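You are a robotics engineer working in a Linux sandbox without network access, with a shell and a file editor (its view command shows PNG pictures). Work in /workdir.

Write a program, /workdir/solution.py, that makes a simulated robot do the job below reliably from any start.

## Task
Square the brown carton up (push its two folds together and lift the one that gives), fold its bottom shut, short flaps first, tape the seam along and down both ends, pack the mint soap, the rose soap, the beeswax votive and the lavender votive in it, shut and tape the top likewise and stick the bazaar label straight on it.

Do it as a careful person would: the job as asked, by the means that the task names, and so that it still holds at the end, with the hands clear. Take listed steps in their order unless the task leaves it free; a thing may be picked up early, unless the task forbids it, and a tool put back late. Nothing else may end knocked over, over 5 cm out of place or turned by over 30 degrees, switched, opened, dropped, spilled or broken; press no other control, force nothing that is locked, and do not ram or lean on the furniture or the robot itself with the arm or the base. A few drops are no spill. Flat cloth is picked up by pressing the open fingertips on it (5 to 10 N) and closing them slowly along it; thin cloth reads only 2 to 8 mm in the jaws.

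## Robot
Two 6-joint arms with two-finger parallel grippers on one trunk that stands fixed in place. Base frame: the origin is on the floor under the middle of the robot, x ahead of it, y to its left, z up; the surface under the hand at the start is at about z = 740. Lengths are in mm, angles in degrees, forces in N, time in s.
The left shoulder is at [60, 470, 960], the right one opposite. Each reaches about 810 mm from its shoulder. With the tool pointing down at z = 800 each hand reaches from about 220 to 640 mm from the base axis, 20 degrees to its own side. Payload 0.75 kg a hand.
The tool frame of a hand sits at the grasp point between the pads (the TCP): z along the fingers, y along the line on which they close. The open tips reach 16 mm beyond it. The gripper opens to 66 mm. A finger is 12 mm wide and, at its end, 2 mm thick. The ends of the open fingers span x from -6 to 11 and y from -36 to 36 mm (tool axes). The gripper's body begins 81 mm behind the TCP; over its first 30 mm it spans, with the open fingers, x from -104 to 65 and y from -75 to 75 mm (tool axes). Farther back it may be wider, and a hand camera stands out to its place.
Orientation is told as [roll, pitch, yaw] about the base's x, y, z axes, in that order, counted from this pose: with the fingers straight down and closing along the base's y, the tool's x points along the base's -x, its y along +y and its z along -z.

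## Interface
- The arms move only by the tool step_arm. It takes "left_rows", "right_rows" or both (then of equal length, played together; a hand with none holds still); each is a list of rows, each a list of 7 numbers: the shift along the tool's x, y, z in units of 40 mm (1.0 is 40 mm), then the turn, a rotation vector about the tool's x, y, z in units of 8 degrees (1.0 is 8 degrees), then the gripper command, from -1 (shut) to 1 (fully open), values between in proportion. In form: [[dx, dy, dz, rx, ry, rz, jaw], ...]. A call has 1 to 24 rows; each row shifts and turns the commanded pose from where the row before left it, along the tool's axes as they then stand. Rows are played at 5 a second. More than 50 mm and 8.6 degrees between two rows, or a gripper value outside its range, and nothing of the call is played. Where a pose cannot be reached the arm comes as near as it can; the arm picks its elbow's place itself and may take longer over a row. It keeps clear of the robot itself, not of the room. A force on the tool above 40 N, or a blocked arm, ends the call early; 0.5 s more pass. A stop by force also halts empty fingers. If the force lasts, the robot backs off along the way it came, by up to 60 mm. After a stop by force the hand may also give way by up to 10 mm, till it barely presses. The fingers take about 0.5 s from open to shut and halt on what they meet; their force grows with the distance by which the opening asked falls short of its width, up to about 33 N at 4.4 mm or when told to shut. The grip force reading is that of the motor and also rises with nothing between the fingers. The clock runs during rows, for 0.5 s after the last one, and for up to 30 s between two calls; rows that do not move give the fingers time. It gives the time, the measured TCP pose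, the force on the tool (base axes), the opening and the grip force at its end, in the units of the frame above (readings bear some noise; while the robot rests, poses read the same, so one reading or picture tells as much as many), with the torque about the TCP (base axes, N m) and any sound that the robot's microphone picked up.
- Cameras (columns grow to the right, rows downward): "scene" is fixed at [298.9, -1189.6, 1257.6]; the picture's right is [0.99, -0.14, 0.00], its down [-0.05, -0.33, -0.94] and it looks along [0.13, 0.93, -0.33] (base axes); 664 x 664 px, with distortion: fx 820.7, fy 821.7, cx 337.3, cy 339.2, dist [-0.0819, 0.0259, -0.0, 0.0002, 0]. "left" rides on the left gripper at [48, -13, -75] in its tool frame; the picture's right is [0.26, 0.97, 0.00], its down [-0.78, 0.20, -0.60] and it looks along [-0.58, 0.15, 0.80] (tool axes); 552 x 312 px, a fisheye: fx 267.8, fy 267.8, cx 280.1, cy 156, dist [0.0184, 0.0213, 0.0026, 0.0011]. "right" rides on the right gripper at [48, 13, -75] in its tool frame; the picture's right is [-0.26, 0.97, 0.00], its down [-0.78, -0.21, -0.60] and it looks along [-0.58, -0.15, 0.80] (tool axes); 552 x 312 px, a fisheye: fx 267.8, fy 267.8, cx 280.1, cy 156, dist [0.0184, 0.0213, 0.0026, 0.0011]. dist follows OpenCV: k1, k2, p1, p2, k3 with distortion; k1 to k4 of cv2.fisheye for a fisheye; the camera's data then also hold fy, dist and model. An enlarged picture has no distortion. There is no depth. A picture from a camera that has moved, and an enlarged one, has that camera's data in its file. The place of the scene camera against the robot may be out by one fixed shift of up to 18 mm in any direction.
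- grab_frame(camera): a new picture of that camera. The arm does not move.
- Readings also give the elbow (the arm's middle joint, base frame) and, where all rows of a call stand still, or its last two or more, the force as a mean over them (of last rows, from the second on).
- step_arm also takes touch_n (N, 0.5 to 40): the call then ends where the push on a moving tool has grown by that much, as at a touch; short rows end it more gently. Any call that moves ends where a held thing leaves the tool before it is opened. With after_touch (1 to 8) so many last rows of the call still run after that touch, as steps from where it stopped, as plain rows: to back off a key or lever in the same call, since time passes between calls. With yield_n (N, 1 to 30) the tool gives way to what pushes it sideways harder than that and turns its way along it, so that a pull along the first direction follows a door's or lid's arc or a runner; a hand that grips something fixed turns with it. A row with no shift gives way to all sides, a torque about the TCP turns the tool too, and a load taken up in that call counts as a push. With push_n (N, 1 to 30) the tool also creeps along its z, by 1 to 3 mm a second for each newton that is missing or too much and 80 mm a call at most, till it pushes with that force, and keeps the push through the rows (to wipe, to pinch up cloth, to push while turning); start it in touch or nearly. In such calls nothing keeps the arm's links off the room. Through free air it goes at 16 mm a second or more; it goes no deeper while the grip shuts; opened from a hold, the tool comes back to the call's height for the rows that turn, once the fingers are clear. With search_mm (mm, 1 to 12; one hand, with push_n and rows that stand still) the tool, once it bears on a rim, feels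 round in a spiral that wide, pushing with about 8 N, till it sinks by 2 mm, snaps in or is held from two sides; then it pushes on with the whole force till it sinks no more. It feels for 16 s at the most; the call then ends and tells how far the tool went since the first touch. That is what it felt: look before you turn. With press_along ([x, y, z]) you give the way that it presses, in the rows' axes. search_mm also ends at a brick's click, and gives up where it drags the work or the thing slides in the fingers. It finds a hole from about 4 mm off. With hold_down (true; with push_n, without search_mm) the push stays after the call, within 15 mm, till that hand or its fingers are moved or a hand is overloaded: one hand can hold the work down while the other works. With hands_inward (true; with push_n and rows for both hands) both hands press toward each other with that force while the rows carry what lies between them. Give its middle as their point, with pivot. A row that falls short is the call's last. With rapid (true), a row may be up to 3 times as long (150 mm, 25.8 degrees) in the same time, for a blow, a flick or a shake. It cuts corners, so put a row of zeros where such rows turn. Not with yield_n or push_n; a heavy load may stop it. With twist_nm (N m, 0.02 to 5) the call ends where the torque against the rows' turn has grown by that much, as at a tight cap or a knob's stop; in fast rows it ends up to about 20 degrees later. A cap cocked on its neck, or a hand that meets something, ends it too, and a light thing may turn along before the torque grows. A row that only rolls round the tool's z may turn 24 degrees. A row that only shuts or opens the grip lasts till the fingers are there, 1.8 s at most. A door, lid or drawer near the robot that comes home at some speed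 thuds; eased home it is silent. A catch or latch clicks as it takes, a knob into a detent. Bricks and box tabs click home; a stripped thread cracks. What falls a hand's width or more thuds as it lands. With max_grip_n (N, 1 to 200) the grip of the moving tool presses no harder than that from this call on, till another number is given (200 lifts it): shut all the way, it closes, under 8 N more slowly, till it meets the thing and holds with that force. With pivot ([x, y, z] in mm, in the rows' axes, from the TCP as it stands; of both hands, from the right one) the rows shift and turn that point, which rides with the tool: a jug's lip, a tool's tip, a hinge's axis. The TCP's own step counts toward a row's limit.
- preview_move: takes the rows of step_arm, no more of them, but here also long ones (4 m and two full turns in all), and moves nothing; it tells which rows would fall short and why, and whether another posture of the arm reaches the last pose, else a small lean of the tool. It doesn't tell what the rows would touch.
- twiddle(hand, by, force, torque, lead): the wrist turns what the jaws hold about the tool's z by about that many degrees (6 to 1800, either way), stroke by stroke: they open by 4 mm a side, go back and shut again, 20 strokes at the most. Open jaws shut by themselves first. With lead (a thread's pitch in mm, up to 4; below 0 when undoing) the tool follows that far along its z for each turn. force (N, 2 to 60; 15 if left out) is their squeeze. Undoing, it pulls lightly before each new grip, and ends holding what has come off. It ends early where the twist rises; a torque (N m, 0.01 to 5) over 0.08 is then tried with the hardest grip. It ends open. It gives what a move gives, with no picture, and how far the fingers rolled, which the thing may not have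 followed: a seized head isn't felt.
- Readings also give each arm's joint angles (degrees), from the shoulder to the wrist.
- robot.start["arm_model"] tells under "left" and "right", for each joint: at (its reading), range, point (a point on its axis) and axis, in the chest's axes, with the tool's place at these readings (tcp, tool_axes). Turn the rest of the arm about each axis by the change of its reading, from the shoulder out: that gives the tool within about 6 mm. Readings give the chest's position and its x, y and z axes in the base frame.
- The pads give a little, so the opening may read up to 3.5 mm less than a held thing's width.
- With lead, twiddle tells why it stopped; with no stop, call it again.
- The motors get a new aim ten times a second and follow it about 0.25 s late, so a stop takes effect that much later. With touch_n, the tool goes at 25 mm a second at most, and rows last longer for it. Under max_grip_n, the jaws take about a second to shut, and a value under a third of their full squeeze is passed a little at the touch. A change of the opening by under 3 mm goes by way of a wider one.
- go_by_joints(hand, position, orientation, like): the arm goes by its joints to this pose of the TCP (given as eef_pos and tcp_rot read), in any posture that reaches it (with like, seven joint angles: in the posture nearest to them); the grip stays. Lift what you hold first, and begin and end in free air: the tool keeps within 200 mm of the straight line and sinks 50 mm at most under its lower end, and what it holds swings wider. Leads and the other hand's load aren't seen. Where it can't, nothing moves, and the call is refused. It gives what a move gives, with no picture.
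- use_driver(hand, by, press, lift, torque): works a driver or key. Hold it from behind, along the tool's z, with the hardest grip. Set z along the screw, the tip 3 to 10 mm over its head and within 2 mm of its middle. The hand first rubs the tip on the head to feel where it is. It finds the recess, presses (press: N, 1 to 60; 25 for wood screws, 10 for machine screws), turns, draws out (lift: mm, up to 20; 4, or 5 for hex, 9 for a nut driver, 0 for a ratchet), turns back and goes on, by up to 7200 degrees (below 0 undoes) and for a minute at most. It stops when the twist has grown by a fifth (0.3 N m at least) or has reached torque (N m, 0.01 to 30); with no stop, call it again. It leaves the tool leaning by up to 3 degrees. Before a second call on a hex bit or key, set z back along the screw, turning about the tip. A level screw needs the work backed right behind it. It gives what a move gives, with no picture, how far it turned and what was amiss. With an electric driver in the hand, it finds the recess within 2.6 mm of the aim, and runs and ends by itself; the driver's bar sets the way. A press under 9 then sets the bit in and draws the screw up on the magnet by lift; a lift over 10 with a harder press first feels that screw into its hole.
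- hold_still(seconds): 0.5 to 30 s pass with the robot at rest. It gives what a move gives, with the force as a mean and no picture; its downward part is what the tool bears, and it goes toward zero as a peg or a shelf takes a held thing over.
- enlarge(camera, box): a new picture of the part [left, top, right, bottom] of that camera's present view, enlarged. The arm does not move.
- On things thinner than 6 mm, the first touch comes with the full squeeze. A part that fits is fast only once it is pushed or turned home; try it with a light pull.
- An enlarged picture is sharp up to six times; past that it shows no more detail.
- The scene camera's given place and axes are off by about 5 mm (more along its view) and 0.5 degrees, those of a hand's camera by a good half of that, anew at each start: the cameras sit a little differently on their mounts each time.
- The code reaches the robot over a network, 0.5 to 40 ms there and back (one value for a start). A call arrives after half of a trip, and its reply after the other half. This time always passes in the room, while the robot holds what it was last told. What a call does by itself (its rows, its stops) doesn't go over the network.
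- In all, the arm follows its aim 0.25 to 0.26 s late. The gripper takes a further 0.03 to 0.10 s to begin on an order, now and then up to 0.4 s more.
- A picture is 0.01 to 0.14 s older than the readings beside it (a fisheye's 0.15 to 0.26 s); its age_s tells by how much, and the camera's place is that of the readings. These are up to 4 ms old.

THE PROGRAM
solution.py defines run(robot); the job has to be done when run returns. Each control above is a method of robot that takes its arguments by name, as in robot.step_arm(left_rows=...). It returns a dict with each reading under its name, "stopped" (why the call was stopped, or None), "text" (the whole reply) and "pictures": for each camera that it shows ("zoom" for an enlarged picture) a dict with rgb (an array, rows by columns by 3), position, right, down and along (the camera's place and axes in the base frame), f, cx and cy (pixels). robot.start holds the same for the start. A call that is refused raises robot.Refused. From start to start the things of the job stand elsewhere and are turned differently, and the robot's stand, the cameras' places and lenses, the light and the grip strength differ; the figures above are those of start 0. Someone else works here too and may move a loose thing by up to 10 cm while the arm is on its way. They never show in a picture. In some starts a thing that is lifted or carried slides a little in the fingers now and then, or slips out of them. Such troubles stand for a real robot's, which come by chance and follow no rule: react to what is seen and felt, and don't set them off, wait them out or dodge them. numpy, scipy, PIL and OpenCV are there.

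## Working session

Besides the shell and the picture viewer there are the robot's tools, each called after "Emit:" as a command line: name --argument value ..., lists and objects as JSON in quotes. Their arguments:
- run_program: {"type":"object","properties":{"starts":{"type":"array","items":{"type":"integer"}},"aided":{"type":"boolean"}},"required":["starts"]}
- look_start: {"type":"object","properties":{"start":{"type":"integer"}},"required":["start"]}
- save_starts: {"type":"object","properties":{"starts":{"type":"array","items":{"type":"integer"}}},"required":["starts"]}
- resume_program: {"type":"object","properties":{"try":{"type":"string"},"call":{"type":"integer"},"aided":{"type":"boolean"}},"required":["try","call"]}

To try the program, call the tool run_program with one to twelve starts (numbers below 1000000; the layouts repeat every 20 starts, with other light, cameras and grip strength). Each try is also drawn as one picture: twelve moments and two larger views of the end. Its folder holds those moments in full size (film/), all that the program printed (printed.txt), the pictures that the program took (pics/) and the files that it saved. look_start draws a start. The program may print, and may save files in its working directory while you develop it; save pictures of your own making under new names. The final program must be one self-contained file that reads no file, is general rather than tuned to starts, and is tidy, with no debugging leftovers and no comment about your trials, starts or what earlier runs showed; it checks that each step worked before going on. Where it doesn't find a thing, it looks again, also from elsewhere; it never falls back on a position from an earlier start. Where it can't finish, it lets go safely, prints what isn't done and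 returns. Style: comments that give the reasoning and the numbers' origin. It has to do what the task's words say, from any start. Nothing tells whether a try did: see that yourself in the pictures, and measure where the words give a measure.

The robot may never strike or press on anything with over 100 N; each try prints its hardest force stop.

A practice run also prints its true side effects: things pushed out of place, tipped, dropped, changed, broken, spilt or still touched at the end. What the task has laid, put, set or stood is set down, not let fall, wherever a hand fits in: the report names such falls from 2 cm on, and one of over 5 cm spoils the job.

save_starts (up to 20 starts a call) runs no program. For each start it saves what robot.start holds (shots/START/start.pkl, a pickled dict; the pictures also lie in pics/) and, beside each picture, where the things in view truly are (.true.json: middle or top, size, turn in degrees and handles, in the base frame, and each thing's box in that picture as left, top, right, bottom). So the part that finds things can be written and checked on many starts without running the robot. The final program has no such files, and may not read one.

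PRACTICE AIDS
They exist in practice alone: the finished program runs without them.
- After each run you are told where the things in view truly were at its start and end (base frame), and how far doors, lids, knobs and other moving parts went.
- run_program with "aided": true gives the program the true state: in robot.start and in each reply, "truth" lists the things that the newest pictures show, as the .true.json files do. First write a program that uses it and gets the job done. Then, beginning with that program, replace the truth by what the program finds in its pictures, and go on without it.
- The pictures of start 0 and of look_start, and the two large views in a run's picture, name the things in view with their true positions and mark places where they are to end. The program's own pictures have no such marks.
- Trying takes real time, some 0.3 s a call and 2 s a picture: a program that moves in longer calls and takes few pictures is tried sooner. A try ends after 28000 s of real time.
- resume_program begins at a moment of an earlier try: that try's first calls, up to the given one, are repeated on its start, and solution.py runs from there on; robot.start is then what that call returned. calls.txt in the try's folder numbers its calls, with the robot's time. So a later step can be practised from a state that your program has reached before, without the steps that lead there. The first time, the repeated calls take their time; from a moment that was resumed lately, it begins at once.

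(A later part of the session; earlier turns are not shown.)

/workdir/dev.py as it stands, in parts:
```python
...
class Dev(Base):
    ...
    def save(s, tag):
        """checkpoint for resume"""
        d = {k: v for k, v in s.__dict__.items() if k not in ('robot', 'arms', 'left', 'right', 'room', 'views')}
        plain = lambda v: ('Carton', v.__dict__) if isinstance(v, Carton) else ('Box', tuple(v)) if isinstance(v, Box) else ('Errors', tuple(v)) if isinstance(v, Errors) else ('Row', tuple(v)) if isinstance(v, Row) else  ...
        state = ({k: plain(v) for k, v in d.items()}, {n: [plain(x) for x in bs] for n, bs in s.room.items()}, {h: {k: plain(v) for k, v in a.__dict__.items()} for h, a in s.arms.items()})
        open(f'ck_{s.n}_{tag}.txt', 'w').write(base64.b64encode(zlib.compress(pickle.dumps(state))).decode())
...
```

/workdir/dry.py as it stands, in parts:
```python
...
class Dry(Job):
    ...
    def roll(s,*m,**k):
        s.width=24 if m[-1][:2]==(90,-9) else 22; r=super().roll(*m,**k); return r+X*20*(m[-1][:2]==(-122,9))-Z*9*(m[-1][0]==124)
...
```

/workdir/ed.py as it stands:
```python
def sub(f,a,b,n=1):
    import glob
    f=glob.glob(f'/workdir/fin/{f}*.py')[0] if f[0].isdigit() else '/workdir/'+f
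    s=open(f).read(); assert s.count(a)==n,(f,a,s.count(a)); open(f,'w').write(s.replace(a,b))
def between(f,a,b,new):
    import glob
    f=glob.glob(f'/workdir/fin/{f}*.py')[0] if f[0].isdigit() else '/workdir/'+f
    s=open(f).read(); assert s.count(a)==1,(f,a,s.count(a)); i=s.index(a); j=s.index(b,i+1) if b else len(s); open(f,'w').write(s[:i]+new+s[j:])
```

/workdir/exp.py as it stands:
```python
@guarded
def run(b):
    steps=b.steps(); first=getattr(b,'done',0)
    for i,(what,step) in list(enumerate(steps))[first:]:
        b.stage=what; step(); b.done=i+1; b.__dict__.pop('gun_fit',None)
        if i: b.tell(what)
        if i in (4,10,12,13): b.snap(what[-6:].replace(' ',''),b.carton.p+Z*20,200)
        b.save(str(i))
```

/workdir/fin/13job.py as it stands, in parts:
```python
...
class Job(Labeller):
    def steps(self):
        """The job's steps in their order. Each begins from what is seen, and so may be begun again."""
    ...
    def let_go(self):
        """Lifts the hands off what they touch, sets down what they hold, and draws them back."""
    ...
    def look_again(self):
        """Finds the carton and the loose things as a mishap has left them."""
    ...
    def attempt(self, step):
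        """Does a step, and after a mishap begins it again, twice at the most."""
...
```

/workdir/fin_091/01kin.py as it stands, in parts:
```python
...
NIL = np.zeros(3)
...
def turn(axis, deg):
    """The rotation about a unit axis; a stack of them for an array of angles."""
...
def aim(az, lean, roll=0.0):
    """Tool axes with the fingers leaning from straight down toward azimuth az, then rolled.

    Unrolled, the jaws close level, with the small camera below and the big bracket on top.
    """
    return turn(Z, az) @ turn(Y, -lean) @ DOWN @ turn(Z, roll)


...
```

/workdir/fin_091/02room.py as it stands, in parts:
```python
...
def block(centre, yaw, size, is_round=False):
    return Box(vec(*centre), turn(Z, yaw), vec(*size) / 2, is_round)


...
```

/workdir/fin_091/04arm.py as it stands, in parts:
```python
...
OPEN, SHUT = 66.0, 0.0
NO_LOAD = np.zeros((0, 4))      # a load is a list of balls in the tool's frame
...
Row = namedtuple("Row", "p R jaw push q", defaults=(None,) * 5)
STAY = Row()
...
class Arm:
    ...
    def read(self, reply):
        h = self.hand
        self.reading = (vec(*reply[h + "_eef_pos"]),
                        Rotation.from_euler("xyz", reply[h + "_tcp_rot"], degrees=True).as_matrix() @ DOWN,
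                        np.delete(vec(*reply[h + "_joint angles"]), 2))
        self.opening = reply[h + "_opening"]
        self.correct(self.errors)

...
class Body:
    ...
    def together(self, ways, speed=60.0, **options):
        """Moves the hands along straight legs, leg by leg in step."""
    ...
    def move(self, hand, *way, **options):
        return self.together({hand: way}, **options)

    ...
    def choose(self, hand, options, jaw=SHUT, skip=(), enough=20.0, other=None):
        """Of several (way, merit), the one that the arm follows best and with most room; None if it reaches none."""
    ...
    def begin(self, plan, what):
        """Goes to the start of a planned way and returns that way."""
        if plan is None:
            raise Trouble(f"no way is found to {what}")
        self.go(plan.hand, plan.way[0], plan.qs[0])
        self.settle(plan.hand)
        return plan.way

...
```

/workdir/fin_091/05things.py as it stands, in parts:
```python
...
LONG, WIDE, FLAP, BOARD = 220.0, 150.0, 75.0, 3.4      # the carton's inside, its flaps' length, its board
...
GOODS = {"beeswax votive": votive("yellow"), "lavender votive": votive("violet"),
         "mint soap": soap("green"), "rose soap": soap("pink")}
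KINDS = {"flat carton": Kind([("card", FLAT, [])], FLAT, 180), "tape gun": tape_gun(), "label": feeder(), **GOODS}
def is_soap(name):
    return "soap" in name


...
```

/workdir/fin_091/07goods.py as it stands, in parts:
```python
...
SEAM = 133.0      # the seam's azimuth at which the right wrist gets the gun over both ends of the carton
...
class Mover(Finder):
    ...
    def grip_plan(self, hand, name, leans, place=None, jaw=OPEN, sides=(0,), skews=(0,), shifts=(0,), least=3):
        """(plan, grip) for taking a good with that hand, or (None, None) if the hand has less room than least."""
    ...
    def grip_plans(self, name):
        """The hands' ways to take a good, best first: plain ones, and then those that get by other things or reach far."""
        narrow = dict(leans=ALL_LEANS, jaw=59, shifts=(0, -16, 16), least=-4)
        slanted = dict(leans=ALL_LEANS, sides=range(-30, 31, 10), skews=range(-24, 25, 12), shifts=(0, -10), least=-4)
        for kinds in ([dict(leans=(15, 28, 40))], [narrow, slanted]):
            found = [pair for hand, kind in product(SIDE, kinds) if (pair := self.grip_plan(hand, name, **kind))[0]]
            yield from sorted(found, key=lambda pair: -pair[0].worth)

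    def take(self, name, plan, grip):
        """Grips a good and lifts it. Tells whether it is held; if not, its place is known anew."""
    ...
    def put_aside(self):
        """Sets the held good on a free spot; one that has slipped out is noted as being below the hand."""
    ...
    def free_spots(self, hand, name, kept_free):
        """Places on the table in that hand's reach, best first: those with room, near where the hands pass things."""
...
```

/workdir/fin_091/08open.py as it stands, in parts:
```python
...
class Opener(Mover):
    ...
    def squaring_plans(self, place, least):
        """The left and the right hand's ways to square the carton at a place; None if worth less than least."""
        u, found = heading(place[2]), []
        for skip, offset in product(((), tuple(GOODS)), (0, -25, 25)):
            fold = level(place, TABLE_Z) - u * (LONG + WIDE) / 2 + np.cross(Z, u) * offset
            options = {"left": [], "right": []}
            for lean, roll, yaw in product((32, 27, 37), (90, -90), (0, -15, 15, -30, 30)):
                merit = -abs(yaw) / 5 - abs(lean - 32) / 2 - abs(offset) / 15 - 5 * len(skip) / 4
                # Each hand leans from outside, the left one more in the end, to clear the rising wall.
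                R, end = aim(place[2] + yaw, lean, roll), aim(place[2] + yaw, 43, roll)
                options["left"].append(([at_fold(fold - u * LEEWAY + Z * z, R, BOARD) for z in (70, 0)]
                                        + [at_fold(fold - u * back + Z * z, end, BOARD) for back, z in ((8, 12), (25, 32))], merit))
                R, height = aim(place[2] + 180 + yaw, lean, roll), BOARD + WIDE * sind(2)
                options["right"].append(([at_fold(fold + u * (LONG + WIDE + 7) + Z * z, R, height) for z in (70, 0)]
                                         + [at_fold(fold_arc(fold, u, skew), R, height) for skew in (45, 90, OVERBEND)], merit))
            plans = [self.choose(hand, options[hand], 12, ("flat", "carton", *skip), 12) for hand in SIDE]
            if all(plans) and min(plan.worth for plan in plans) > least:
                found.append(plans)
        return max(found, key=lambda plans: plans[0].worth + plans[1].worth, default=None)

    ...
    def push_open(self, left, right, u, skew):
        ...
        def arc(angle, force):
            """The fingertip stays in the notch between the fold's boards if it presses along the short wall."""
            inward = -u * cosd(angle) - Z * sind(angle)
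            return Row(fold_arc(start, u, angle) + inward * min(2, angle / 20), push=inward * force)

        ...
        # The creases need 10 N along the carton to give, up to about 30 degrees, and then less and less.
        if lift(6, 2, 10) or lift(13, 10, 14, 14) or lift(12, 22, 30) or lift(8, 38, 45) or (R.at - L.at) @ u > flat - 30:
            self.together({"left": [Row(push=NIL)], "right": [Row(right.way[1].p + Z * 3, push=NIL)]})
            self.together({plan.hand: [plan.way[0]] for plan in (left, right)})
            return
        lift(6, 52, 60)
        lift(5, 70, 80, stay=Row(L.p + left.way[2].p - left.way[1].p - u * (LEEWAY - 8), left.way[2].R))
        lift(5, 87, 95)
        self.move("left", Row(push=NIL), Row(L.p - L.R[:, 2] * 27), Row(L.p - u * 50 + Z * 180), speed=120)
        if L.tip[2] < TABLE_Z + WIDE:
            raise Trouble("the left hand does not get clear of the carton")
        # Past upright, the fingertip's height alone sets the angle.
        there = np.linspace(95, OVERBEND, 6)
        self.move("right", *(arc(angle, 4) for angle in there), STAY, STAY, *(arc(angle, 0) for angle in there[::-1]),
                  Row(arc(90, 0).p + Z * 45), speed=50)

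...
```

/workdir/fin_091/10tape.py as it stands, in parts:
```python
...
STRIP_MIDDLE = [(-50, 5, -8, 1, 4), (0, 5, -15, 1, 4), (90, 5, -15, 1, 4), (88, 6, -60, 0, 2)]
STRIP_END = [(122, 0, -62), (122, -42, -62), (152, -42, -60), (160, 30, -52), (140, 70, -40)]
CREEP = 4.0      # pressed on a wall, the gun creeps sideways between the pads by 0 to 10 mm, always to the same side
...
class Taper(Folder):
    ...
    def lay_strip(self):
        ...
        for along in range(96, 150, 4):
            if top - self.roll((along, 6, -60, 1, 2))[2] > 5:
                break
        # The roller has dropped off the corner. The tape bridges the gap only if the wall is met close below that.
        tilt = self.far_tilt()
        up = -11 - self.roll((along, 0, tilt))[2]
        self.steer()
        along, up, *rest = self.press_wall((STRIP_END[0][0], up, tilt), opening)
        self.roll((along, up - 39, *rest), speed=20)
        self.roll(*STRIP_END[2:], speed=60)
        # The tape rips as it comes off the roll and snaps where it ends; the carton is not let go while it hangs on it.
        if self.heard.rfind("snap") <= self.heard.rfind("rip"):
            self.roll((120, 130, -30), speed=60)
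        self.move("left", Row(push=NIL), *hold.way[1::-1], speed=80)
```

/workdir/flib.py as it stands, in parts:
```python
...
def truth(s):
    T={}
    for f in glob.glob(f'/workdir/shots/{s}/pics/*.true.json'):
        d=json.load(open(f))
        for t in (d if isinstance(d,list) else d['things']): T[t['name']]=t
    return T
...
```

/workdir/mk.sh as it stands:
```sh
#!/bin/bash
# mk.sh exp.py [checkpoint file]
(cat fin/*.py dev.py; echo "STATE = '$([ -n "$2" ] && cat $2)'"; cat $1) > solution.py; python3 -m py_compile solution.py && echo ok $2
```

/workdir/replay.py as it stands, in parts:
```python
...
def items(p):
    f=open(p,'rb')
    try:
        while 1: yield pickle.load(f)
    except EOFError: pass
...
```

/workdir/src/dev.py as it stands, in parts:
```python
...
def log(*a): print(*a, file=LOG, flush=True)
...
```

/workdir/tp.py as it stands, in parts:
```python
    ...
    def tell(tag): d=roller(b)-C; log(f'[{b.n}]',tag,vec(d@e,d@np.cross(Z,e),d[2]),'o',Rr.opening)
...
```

```bash
cd /workdir && grep -n "up - [0-9]" fin_08*/10tape.py fin_090/10tape.py; cat /tmp/g16.py; cat dry.py | head -70
```

```text
fin_088/10tape.py:240:        self.roll((along, up - 48, *rest), speed=20)
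fin_090/10tape.py:241:        self.roll((along, up - 48, *rest), speed=20)
import sys; sys.path.insert(0,'/tmp'); from d2 import *
import re as _re
for run in sys.argv[1:]:
    L=pickle.load(open(f'/workdir/runs/{run}/tape.pkl','rb')); tags={}
    for i,t in enumerate(L):
        m=t[1]; nx=L[i+1][1] if i+1<len(L) else None
        if tuple(m[:3])==(-145,-52,15): tags[t[0]]='s'
        if tuple(m[:3])==(-122,-10,12): tags[t[0]]='w1'
        if tuple(m[:3])==(-96,5,5): tags[t[0]]='t0'
        if tuple(m[:3])==(0,5,-15): tags[t[0]]='mid'
        if tuple(m[:3])==(88,6,-60): tags[t[0]]='t1'
        if tuple(m[:3])==(92,6,-60): tags[t[0]]='end'
        if m[0]==122 and len(m)==4 and m[3]==-3: tags[t[0]]='f0'
        if m[0]==122 and len(m)==4 and nx and nx[0]==122 and nx[1]<m[1]-40: tags[t[0]]='fp'; tags[L[i+1][0]]='f1'
    txt=open(f'/workdir/runs/{run}/log.txt').read()
    fits=[(int(a),np.array(b.split(','),float)) for a,b in _re.findall(r'\[(\d+)\] fit_gun \(array\(\[([^\]]*)\]',txt)]
    T={}; k=0
    for n,name,kw,r,o in trace(run,0,9999):
        T.update({t['name']:t for t in r.get('truth') or []})
        if n in tags:
            tag=tags[n]; w,phi,yw,rl,c,tilt,az=row(T); gc,R=gunframe(T,heading(az)); A=o['right'][1]
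            z=R.T@A[:,2]; dr=math.degrees(math.atan2(z[0],-z[2]))
            if tag=='s': line=f'{run[9:]}:{n} '; n0=n
            line+=f'{tag} d{dr:.0f} u{w[1]:.0f} y{yw:.0f} r{rl:.0f}|'
            if tag=='f1':
                print(line,'fits',[int(f[3]) for a,f in fits if n0-3<=a<=n]); k+=1
                if k>=2: break
"""kinematic dry run of the plans: python3 dry.py layouts..."""
exec(open('/workdir/flib.py').read())
st=pickle.load(open('/workdir/shots/0/start.pkl','rb'))
class M: start=st
LAY=pickle.load(open('/workdir/layouts.pkl','rb'))
def tape_contrast(v,c): return np.ones(100)
class Dry(Job):
    rows=0; out=[]; width=46
    def play(s,rows,may_stop=False,**o):
        for h,some in rows.items():
            a=s.arms[h]; st=a.steps(some); a.played(st,a.encode(st)[1],None,False); a.at,a.axes,a.joints=a.p,a.R,a.q; a.opening=max(a.jaw,s.width if a.jaw<1 else 0)
        s.rows+=len(some)+2.5
    def look(s,h):
        class W:
            def sample(s,*a): return np.ones((4,4))
        return W()
    def refit(s,n,v): s.note(n,s.places[n]); return True
    def feel(s,*a,**k): return True
    def fit_carton(s,views,make,guesses,spread): return Fit(guesses[0],1,100,np.zeros(12))
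    def see_label(s,m,h): s.look_at('right',m,280,s.carton.yaw,25); return 0
    def see_packed(s,n,p): s.note(n,np.r_[p,FLOOR]); return True
    def push_open(s,l,r,u,k): s.move('left',*l.way); s.move('right',*r.way,Row(r.way[-1].p+Z*100))
    def take_gun(s): s.width=22; super().take_gun(); s.width=46
    def lay_strip(s): super().lay_strip(); s.width=46; s.n_strips+=1
    n_strips=0
    def fit_gun(s): return Fit(vec(*GRIP,53,0,0),1,50,0)
    def is_taped(s):
        if s.n_strips==0: return False
        r=super().is_taped(); s.n_strips=0; return r
    def see_gun_in_hand(s):
        p,R=s.gun; s.right.load=np.column_stack([p+GUN_BALLS[:,:3]@R.T,GUN_BALLS[:,3]]); return True
    def roll(s,*m,**k):
        s.width=24 if m[-1][:2]==(90,-9) else 22; r=super().roll(*m,**k); return r+X*20*(m[-1][:2]==(-122,9))-Z*9*(m[-1][0]==124)
    def why(s,plan):
        g=s.room.gaps(plan.hand,plan.qs,s.arms[plan.hand].balls(plan.way[-1].jaw or 0),s.other(plan.hand)); z=plan.way[0].R
        return f' az{azimuth(z[:,2]):.0f} lean{np.degrees(np.arccos(-z[2,2])):.0f} x{z[2,0]:.1f} '+' '.join(f'{n[-7:]}={v.min():.0f}@{v.argmin()}/{len(v)}' for n,v in g.items() if v.min()<8)
    def begin(s,plan,what):
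        if plan and (plan.gap<4 or plan.worth<-5 or V): s.out.append(f'{plan.hand[0]}:{what}:{plan.gap:.0f}/{plan.worth:.0f}'+(s.why(plan) if V else ''))
        if what.startswith('set the') and 'carton wall 0' not in s.room or what.startswith('set') and plan and plan.way[0].p[2]<900: s.out.append('MOVE '+what[8:12])
        return super().begin(plan,what)
def setup(n):
    b=Dry(M); P,b.edges=LAY[n]; b.out=[]
    for k in P: b.note(k,P[k])
    for h in SIDE: a=b.arms[h]; a.q=a.posture(PARK[h].p,PARK[h].R,a.q); a.at,a.axes=a.p,a.R=a.pose(a.q); a.joints=a.q
    return b
V=os.environ.get('V')
if __name__=='__main__':
  for n in map(int,sys.argv[1:]):
    b=setup(n); t0=time.time()
    try:
        for what,step in b.steps()[1:]:
            t=time.time(); step()
            if time.time()-t>25: b.out.append(f'[{what} {time.time()-t:.0f}s]')
    except Trouble as e: b.out.append(f'TROUBLE {what}: {e}')
    print(n,f'{time.time()-t0:.0f}s sim {b.rows/5:.0f}',' | '.join(b.out),flush=True)
```

```bash
cd /workdir && cat > /tmp/e1.py <<'E'
from ed import *
sub('08','''        self.move("left", Row(push=NIL), Row(L.p - L.R[:, 2] * 27), Row(L.p - u * 50 + Z * 180), speed=120)
''','''        # Pressed past upright, the walls shove the left fold off its fingertip, which would else lift the carton as it rises.
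        self.together({"left": [Row(L.p - u * 12, push=NIL), STAY], "right": [arc(101, 7), STAY]}, speed=30)
        self.move("left", Row(L.p - u * 10 + Z * 20), Row(L.p - u * 45 + Z * 180), speed=120)
''')
sub('08','for back, z in ((8, 12), (25, 32))]','for back, z in ((18, 12), (30, 32))]')
sub('08','*(arc(angle, 4) for angle in there), STAY','*(arc(angle, 4) for angle in there[1:]), STAY')
sub('10','STRIP_END = [(122, 0, -62), (122, -42, -62), (152, -42, -60)','STRIP_END = [(122, 0, -62), (122, -47, -62), (152, -45, -60)')
sub('10','self.roll((along, up - 39, *rest), speed=20)','self.roll((along, up - 46, *rest), speed=20)')
E
PYTHONPATH=. python3 /tmp/e1.py
nproc; (for g in "0 1 2 3 4" "5 6 7 8 9" "10 11 12 13 14" "15 16 17 18 19"; do OMP_NUM_THREADS=1 python3 dry.py $g & done; wait) 2>&1 | sed 's/[lr]:\(bend\|set\)[^|]*|\?//g' | cut -c1-200
```

```text
2
10 43s sim 1008 MOVE bees | l:reach the left fold:0/-3 |    MOVE rose |  
5 44s sim 1010    MOVE rose | MOVE bees | 
0 44s sim 1060 l:reach the left fold:-1/-7 |   MOVE mint |  MOVE rose | MOVE bees |  MOVE lave | 
15 65s sim 1054 r:drag the carton:24/-31 | MOVE mint | MOVE rose |   MOVE mint |   MOVE lave | 
11 44s sim 1012 r:reach the right fold:1/-3 |    MOVE rose |   MOVE lave | 
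6 47s sim 1025 MOVE mint |   MOVE mint |  MOVE rose | 
1 51s sim 1049 MOVE lave | MOVE rose | l:reach the left fold:2/1 |   MOVE mint |  MOVE bees |  MOVE lave | 
16 55s sim 1066 MOVE mint |   MOVE mint |  MOVE rose | MOVE bees |  MOVE lave | 
7 43s sim 1059   r:grip the tape gun:27/-6 | r:lay the tape gun down:46/-6 | MOVE mint |  MOVE rose | MOVE bees |  MOVE lave |  r:grip the tape gun:27/-6 | r:lay the tape gun down:38/-6
12 59s sim 1090 l:grip the lavender votive:0/-11 | MOVE lave |   MOVE rose | MOVE lave | MOVE mint |  MOVE rose | MOVE bees |  MOVE lave | 
2 53s sim 1074 MOVE bees | l:reach the left fold:2/-7 |   r:grip the tape gun:27/-9 | r:lay the tape gun down:46/-9 | MOVE mint |  MOVE rose | MOVE bees |  MOVE lave |  r:grip the tape gun:27/-9 | r:l
17 53s sim 1072 MOVE bees | MOVE lave | r:grip the mint soap:12/-20 | MOVE mint |    MOVE rose | MOVE bees |  MOVE lave | 
8 60s sim 1074 MOVE bees | l:grip the mint soap:4/-6 | MOVE mint | l:reach the left fold:2/-5 |   r:grip the tape gun:27/-6 | MOVE mint |  MOVE rose |  MOVE lave |  r:grip the tape gun:27/-5
3 49s sim 1052 MOVE mint |  MOVE rose |    MOVE rose |  MOVE lave | 
13 56s sim 1096 l:grip the lavender votive:3/-9 | MOVE lave |   MOVE rose | MOVE lave | MOVE bees | MOVE mint |  MOVE rose |  MOVE lave | 
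18 48s sim 1073 MOVE mint | MOVE bees | MOVE lave | MOVE rose |   MOVE mint |  MOVE rose |  
9 41s sim 1005 MOVE lave |    MOVE rose |  
4 45s sim 1092 MOVE mint | MOVE lave | MOVE rose |  r:shift the carton:69/-8 |   MOVE rose | MOVE bees |   
14 43s sim 1047 MOVE mint |   MOVE mint |  MOVE rose |  MOVE lave | 
19 38s sim 1087 MOVE mint | MOVE lave | MOVE mint | l:reach the left fold:2/-2 |   MOVE mint |  MOVE bees | MOVE rose |  MOVE lave | 
```

```bash
cd /workdir && cat fin/06find.py; grep -n -A22 "^def tipped" fin/05things.py; cat fin/11pack.py
```

```text
# ---------------------------------------------------------------- finding things

# Looks at the table as (x, y, azimuth, lean, roll). Each arm's set turns every joint widely, to show its error.
SURVEY = {"left": [(470, 60, -100, 75, 180), (440, -100, -60, 30, 90), (470, 60, -80, 45, -90),
                   (450, -300, -80, 45, -90), (470, 60, 0, 60, 180), (470, 60, 60, 30, 90)],
          "right": [(450, -300, 60, 75, 180), (450, -300, 120, 15, 0), (470, 60, 140, 45, 90),
                    (440, -100, 80, 45, 90), (450, -300, 0, 45, 180), (450, -300, -100, 30, -90)]}
PARK = {"left": Row(vec(320, 240, 1090), aim(-70, 22)), "right": Row(vec(310, -450, 1050), aim(40, 8))}
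# Where to look for a thing that is not where it was.
SWEEP = [("left", 420, 100), ("right", 450, -200), ("right", 520, -500), ("left", 580, 100), ("right", 600, -150)]


def camera_axis(hand):
    return vec(-0.58, 0.15 * SIDE[hand], 0.8)


def looking(hand, target, R, distance):
    """The pose in which a hand's camera has the target in the middle of its picture."""
    return Row(target - R @ (vec(48, -13 * SIDE[hand], -75) + camera_axis(hand) * distance), R, OPEN)


def sound(found):
    """Whether a fit may be trusted: a right one has 55 to 100 % of its outline on edges, a wrong one under 35."""
    return found.share > 0.45 and found.count >= 12


class Finder(Body):
    """Knows where the loose things and the carton are, and keeps the room up to date with them."""

    def __init__(self, robot):
        super().__init__(robot)
        self.places, self.carton, self.edges = {}, None, None
        # The leaflet stands beyond the things, 700 or more ahead, and leans back by over 20 degrees.
        self.room["leaflet"] = moved([block((200, 0, 200), 0, (400, 600, 500))], vec(695, 0, TABLE_Z), turn(Y, 20))

    @property
    def spot(self):
        """Where both hands reach all round the carton, and far enough on the table to press on it."""
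        return vec(max(400, self.edges[0] + 85), -195, 0)

    def parked(self, hand):
        return norm(self.arms[hand].p - PARK[hand].p) < 1

    def park(self, *hands):
        for hand in hands:
            if not self.parked(hand) and not self.arms[hand].busy:
                self.go(hand, PARK[hand])
                if self.arms[hand].jaw < OPEN:      # shut fingers fill half of the camera's picture
                    self.move(hand, Row(jaw=OPEN))

    def note(self, name, place):
        self.places[name] = place
        self.room[name] = at_place(KINDS[name].solid, place)

    def forget(self, name):
        del self.places[name], self.room[name]

    def note_carton(self, carton):
        self.carton = carton
        for k, (wall, flap, far_flap) in enumerate(carton.sides()):
            self.room[f"carton wall {k}"], self.room[f"carton flap {k}"] = [wall, far_flap], [flap]

    def survey(self):
        """Looks over the table from many postures, which finds the things and the arms' errors together."""
        self.room["unknown"] = [block((600, 0, 780), 0, (800, 1400, 80))]
        views = [self.look(hand) for hand in SIDE]
        self.park(*SIDE)
        for hand, looks in SURVEY.items():
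            views.append(self.look(hand))
            for x, y, *way in looks:
                self.go(hand, looking(hand, vec(x, y, TABLE_Z), aim(*way), 350))
                views.append(self.look(hand))
            self.park(hand)
        errors = {hand: arm.errors for hand, arm in self.arms.items()}
        # The big and the brightly coloured things show even in the blurred maps of the raw readings.
        for names, reaches in ((["flat carton", *GOODS], (36, 24, 16, 10)), (KINDS, (10, 6, 4, 3))):
            places, errors, share = calibrate(views, {name: seek(views, name)[1] for name in names}, errors, reaches)
            views = [view.corrected(errors[view.hand]) for view in views]
        if share < 0.6:
            raise Trouble("the pictures of the table do not agree with each other")
        for hand, arm in self.arms.items():
            arm.correct(errors[hand])
            arm.restart(*arm.sent)
        self.edges = table_edges(views)
        for name, place in places.items():
            self.note(name, place)
        for name in places:
            self.find(name, views)
        del self.room["unknown"]

    def look_at(self, hand, target, distance=330.0, toward=None, slant=0.0):
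        """A new view of a point, about slant from straight down and, if given, toward an azimuth."""
        options = []
        for az, lean, roll in product(range(-180, 180, 20), (0, 20, 40, 60), (0, 90, -90, 180)):
            R = aim(az, lean, roll)
            sight = R @ camera_axis(hand)
            wanted = aim(azimuth(sight) if toward is None else toward, slant)[:, 2]
            options.append(([looking(hand, target, R, distance)], -norm(sight - wanted) * 40))
        plan = self.choose(hand, options, OPEN, enough=30, other=self.other(hand))
        if plan is None:
            raise Trouble(f"the {hand} hand cannot look at {np.round(target)}")
        self.go(hand, plan.way[0], plan.qs[0])
        return self.look(hand)

    def refit(self, name, views):
        """Seeks a thing in these views: where it was, then near there, then anywhere."""
        walls = self.carton.boxes() if self.carton else []
        was = self.places[name]

        def model(place):
            return seen_parts(views, {**self.places, name: place}, [name], walls)

        def fitted(guess):
            return fit(model, guess, (20, 20, 15), (16, 10, 6, 4, 3))

        for near in (False, was, None):
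            found = fitted(was if near is False else seek(views, name, near)[1])
            for shift in (49, -49) * is_soap(name):      # its two ends are that far apart, and one may pass for the other
                other = found.x + heading(found.x[2] + 90) * shift
                if colour_shown(model(other)) > colour_shown(model(found.x)) + 1:
                    found = fitted(other)
            if sound(found) and max(found.doubt[:2]) < 3:
                self.note(name, found.x)
                return True
        return False

    def sweep(self, name):
        """One view after another in which a thing may show, beginning with where it was."""
        was = self.places[name]
        for hand, x, y in [("left" if was[1] > 0 else "right", *was[:2])] + SWEEP:
            hand = "right" if self.left.busy else hand
            self.park(*set(SIDE) - {hand})
            yield self.look_at(hand, vec(x, y, TABLE_Z))

    def find(self, name, views=()):
        """Finds a thing anew, in those views if it shows there, else by looking about. Tells how far it has moved."""
        was = self.places[name]
        if not (views and self.refit(name, views) or any(self.refit(name, [view]) for view in self.sweep(name))):
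            raise Trouble(f"the {name} is not to be seen")
        change = self.places[name] - was
        return norm(change[:2]) + abs(wrap(change[2], KINDS[name].period or 1))

    def fit_kind(self, name, kind, views, near):
        """The fit of a thing near a point, if it lies as that kind does."""
        others = [box for other, boxes in self.room.items() if other.startswith("carton") or other in self.places.keys() - {name} for box in boxes]
        return fit(lambda x: [(view, colour, at_place(boxes, x), at_place(screens, x) + others) for view in views for colour, boxes, screens in kind.parts],
                   search(views, kind.parts, range(0, 360, 10), near)[1:], (20, 20, 15), (16, 10, 6, 4, 3))

    def see_fallen(self, name):
        """(kind, place) of a thing that may have landed on its edge, which only views from several sides tell."""
        kinds = [KINDS[name], *(tipped(KINDS[name], side) for side in KINDS[name].sides)]
        for view in self.sweep(name):
            score, *near, _ = max(search([view], kind.parts, range(0, 360, 20)) for kind in kinds)
            if score > 0.2:
                views = [view] + [self.look_at(view.hand, level(near, TABLE_Z), 300, az, 30) for az in (0, -90 * SIDE[view.hand])]
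                kind, found = max(((kind, self.fit_kind(name, kind, views, near)) for kind in kinds), key=lambda pair: pair[1].share)
                if sound(found):
                    return kind, found.x
        raise Trouble(f"the {name} is not to be seen")

    def fit_carton(self, views, make, guesses, spread):
        """The best fit of make(*numbers) to the views from the guesses, and from places round the first if need be."""
        screens = [box for name in self.places for box in self.room[name]]

        def model(x):
            c = make(*x)
            tape = [block(c.top + Z * 3, c.yaw, (LONG, 30, 1))] * c.shut      # it may hide the seam
            return [(view, colour, c.boxes(), screens + tape) for view in views for colour in ("card", "shade")]

        def fitted(guess):
            # The outer outline pulls the place in from afar; the inner edges are too many for that.
            rough = fit(lambda x: model(x)[::2], guess, np.r_[spread[:3], vec(*spread[3:]) / 2], (36, 24, 16)).x
            return fit(model, np.r_[rough[:3], guess[3:]], spread, (16, 12, 8, 6, 4, 3), rough)

        found = [fitted(guess) for guess in guesses]
        for distance, az in product((45, 90), range(0, 360, 60)):
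            if max(each.share for each in found) < 0.68:
                found.append(fitted(np.r_[guesses[0][:2] + heading(az)[:2] * distance, guesses[0][2:]]))
        best = max(found, key=lambda each: each.share).x
        found += [fitted(np.r_[best[:3], guess[3:]]) for guess, each in zip(guesses, found) if norm(each.x[:3] - best[:3]) > 4]
        # A flap seen edge on fits the outlines at a wrong fold too; the faces' brightness tells the two apart.
        centre = make(*best).top
        return max(found, key=lambda each: each.share - 3.5 * sum(mottle(view, make(*each.x).boxes(), centre) for view in views))

    def see_tube(self, make, guesses, spread, looks):
        """Takes one look after another till the carton fits; tells whether it does.

        A look is (hand, toward, slant), or just (hand,) for one from where that hand is.
        """
        views = [self.look("left")] if self.parked("left") else []
        for (hand, *way), least in zip(looks, (0.68, 0.63, 0.56)):      # a share that stays low is a matter of the light
            views.append(self.look_at(hand, self.carton.p + Z * 40, 340, *way) if way else self.look(hand))
            found = self.fit_carton(views[-2:], make, guesses, spread)
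            if found.share > least and found.count > 60 and max(found.doubt[:2]) < 2:
                self.note_carton(make(*found.x))
                return True
        return False

    def see_carton(self, *changes, looks=(("right", 40, 25), ("right", 80, 45), ("right", 0, 35))):
        """Finds the standing carton anew. Each change, as {side: fold}, is one way that its flaps may stand now."""
        c = self.carton
        guesses = [np.r_[c.p[:2], c.yaw % 360, c.skew, [change.get(k, c.folds[k]) for k in range(8)]] for change in changes or [{}]]
        sway = 0.1 if c.folds[5] > 45 else 5      # it sways on its long far flaps while they are open
        if not self.see_tube(Carton.standing, guesses, (20, 20, 8, 5, 15, 15, 15, 15, 0.1, sway, 0.1, sway), looks):
            raise Trouble("the carton is not seen standing")
        return self.carton
130:def tipped(kind, side):
131-    """A kind as it stands on that side, with its top facing along x."""
132-    R = turn(Y, 90) @ turn(Z, -side)
133-    solid = moved(kind.solid, NIL, R)
134-    p = vec(-solid[0].p[0], 0, TABLE_Z - min(box.p[2] - half_height(box) for box in solid))
135-    return Kind([(colour, moved(boxes, p, R), moved(screens, p, R)) for colour, boxes, screens in kind.parts], moved(solid, p, np.eye(3)), 360)
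136-
137-
138-def at_place(boxes, place):
139-    """Boxes given about the origin, moved to a place: x, y, yaw and, unless it is on the table, a rise."""
140-    return moved(boxes, level(place, sum(place[3:])), turn(Z, place[2]))
141-
142-
143-def seen_parts(views, places, names, walls=()):
144-    """The named things' coloured parts in each view, with whatever may hide them, as fit takes them."""
145-    solids = {name: at_place(KINDS[name].solid, place) for name, place in places.items() if name != "flat carton"}
146-    parts = [(colour, at_place(boxes, places[name]), at_place(screens, places[name]) + list(walls)
147-              + [box for other in solids if other != name for box in solids[other]])
148-             for name in names for colour, boxes, screens in KINDS[name].parts]
149-    return [(view, *part) for view in views for part in parts]
150-
151-
152-def seek(views, name, near=None):


# ---------------------------------------------------------------- packing

FLARE = -18.0          # the gripper's bracket needs the long flaps to lean out by this much
# Places (along, across) from the carton's middle. They leave a finger's room between the goods,
# and keep them clear of the short flaps as those are creased.
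SLOTS = {"mint soap": (35, 30), "rose soap": (-35, -30), "beeswax votive": (-25, 43), "lavender votive": (25, -43)}


def spreading(c, k, along, R, jaw, r):
    """The fingertips' way to bend a long flap outward, r from its crease, which resists with up to 450 N mm."""
    way = [tip_row(c.by_hinge(k, 22, up, along), R, jaw, NIL) for up in (110, r)]
    for fold, moment in (0, 0), (-8, 200), (-20, 290), (-35, 380), (-50, 450), (-50, 450), (-32, 150), (-15, 0):
        fold = min(fold, c.folds[k] - moment / 16)      # a flap that is bent already is a spring of 16 N mm a degree
        normal = c.out(k) * cosd(fold) + Z * sind(fold)
        way.append(tip_row(c.on_flap(k, fold, r, along) - normal * 5, R, jaw, normal * moment / r))
    return way + [tip_row(c.by_hinge(k, 8, up, along), R, jaw, NIL) for up in (60, 110)]


class Packer(Taper):
    """Spreads the upright carton's long flaps and fills it."""

    def pull_apart(self):
        """Both hands bend the long flaps outward against each other."""
        c, pairs = self.carton, []
        self.park(*SIDE)
        for along in (25, 45, 65):
            # The left fingertip pulls between the two right ones, so that the light carton cannot spin away.
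            options = [(spreading(c, 1, -along, aim(c.yaw + 90, lean, roll), OPEN, 60), 0) for lean, roll in product((-7, 0, 10), (0, 180))]
            right = self.choose("right", options, OPEN, ("carton flap 1",), 15)
            if right:
                points, radii = arm_balls("right", right.qs[3], self.right.balls(OPEN))
                axes = [aim(*way) for way in product(range(0, 360, 20), (10, 25, 40, 50), (0, 90, -90, 180))]
                options = [(spreading(c, 3, along, R, SHUT, 50), -along / 10) for R in axes if R[:, 2] @ c.out(3) > -0.12]
                left = self.choose("left", options, SHUT, ("carton flap 3",), 15, (points[0], radii))
                pairs += [(left, right)] * bool(left)
        self.in_step(pairs, "spread the long flaps")
        self.park("left")

    def spread(self):
        """Bends the long flaps outward. The left arm is too soft for that, so the far one is finished by its edge."""
        for k in (1, 1, 1, 3, 3, 3):
            if self.carton.folds[k] > FLARE:
                self.centre()
                if k == 1:
                    self.pull_apart()
                else:
                    self.bend("right", k, -56)
                self.see_carton({k: -25}, {k: -10}, {1: -25, 3: -25})
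        if max(self.carton.folds[[1, 3]]) > FLARE + 6:
            raise Trouble("the long flaps do not stay spread")
        self.centre()

    def packing_plan(self, name, grip):
        """The right hand's way into the carton, pointing across it and a little toward the nearest corner."""
        c, (along, across), options = self.carton, SLOTS[name], []
        spot = c.p + c.out(0) * along + c.out(3) * across
        for yaw in (6, 12, 18, 26) if is_soap(name) else (5, 15, 25, 35):
            place = vec(*spot[:2], c.yaw - 90 * np.sign(across) + yaw * np.sign(along * across) - grip.turn)
            options.append(([holding(name, place, grip, 180), holding(name, place, grip, FLOOR)], -yaw / 10, place))
        load, self.right.load = self.right.load, NO_LOAD      # the good itself is meant to come close
        plan = self.choose("right", [option[:2] for option in options], 57, ("table",))
        self.right.load = load
        return plan, plan and next(place for way, _, place in options if way is plan.way)

    def see_packed(self, name, place):
        """Tells whether a good shows in the carton near that place."""
        for toward in (None, self.carton.yaw, self.carton.yaw - 90):
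            view = self.look("right") if toward is None else self.look_at("right", level(place, TABLE_Z), 330, toward, 12)
            found = fit(lambda x: seen_parts([view], {**self.places, name: np.r_[x, FLOOR]}, [name], self.carton.boxes()),
                        place, (15, 15, 15), (16, 10, 6, 4, 3))
            if sound(found):
                self.note(name, np.r_[found.x, FLOOR])
                return True
        return False

    def pack(self, name):
        no_use = [block(self.carton.p, self.carton.yaw, (LONG + 30, WIDE + 70, 1))]
        for _ in range(7):
            if len(self.places[name]) > 3:      # it stands on the carton's floor
                self.see_carton()
                return
            plan, grip = self.grip_plan("right", name, PACKING_LEANS)
            if plan is None:
                no_use.append(block(self.places[name], 0, (1, 1, 1)))
                self.clear_away(name, no_use, True)
            elif self.take(name, plan, grip):
                plan, place = self.packing_plan(name, grip)
                self.put(name, plan)
                self.note(name, place)
                if not self.see_packed(name, place):
                    self.recover(name)
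        raise Trouble(f"the {name} could not be packed")
```

```bash
cd /workdir && cat > x2.py <<'E'
@guarded
def run(b):
    for what,step in b.steps()[:3]:
        b.stage=what; b.attempt(step); b.save(what[:3]); b.tell(what)
    rng=np.random.default_rng(int(b.left.at[0]*1000))
    for name in (rng.choice(list(GOODS)[2:]),rng.choice(list(GOODS)[:2])):
        name=str(name); b.stage='drop '+name
        try:
            plan,grip=b.grip_plan('left',name,(0,10,20))
            if plan is None: plan,grip=next(b.grip_plans(name),(None,None))
            if plan is None or not b.take(name,plan,grip): log('no take',name); continue
            h=plan.hand; spot=b.free_spots(h,name,[block(b.spot,SEAM,(LONG+30,WIDE+70,1))])[0]
            opts=[]
            for az,z,(ax,ang) in product(range(-180,180,30),(40,55,70,90),((Y,-75),(X,70),(X,-70))):
                R=turn(Z,az)@turn(ax,ang)@aim(0,grip.lean)
                opts.append(([Row(spot+Z*z,R)],-z/10+8*(is_soap(name) and ax is X)))
            b.begin(b.choose(h,opts,66,(),5),'tilt'); b.arms[h].load=NO_LOAD
            b.move(h,Row(jaw=OPEN),STAY,STAY,STAY,Row(b.arms[h].p-b.arms[h].R[:,2]*50+Z*30),Row(jaw=SHUT),STAY,STAY,max_grip_n=200)
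            show=lambda tag: log(f'[{b.n}] t={b.t:.0f}',tag,name,{k:v for k,v in b.truth[name].items() if k in('centre','yaw','tilt')},b.places.get(name))
            show('dropped'); b.let_go(); show('rest'); b.look_again(); show('recovered')
            plan,grip=next(b.grip_plans(name),(None,None))
            if plan and b.take(name,plan,grip): b.put_aside(); show('retaken')
        except Trouble as e: log(f'[{b.n}] trouble',e); b.let_go()
for _n in ('push_open','push_over','see_fallen'):
    def _w(name):
        f=getattr(Dev,name)
        def g(s,*a,**k):
            log(f'  [{s.n}]',name)
            try: r=f(s,*a,**k)
            except Trouble as e: log('   trouble',e); raise
            if name=='see_fallen': log('    ->',r[0] is KINDS[a[0]],r[0].solid[0].p,r[1],{k:v for k,v in s.truth[a[0]].items() if k in('centre','yaw','tilt')})
            return r
        setattr(Dev,name,g)
    _w(_n)
E
python3 - <<'E'
exec(open('/workdir/flib.py').read()); print(list(GOODS))
E
./mk.sh x2.py
```

```text
['beeswax votive', 'lavender votive', 'mint soap', 'rose soap']
ok
```

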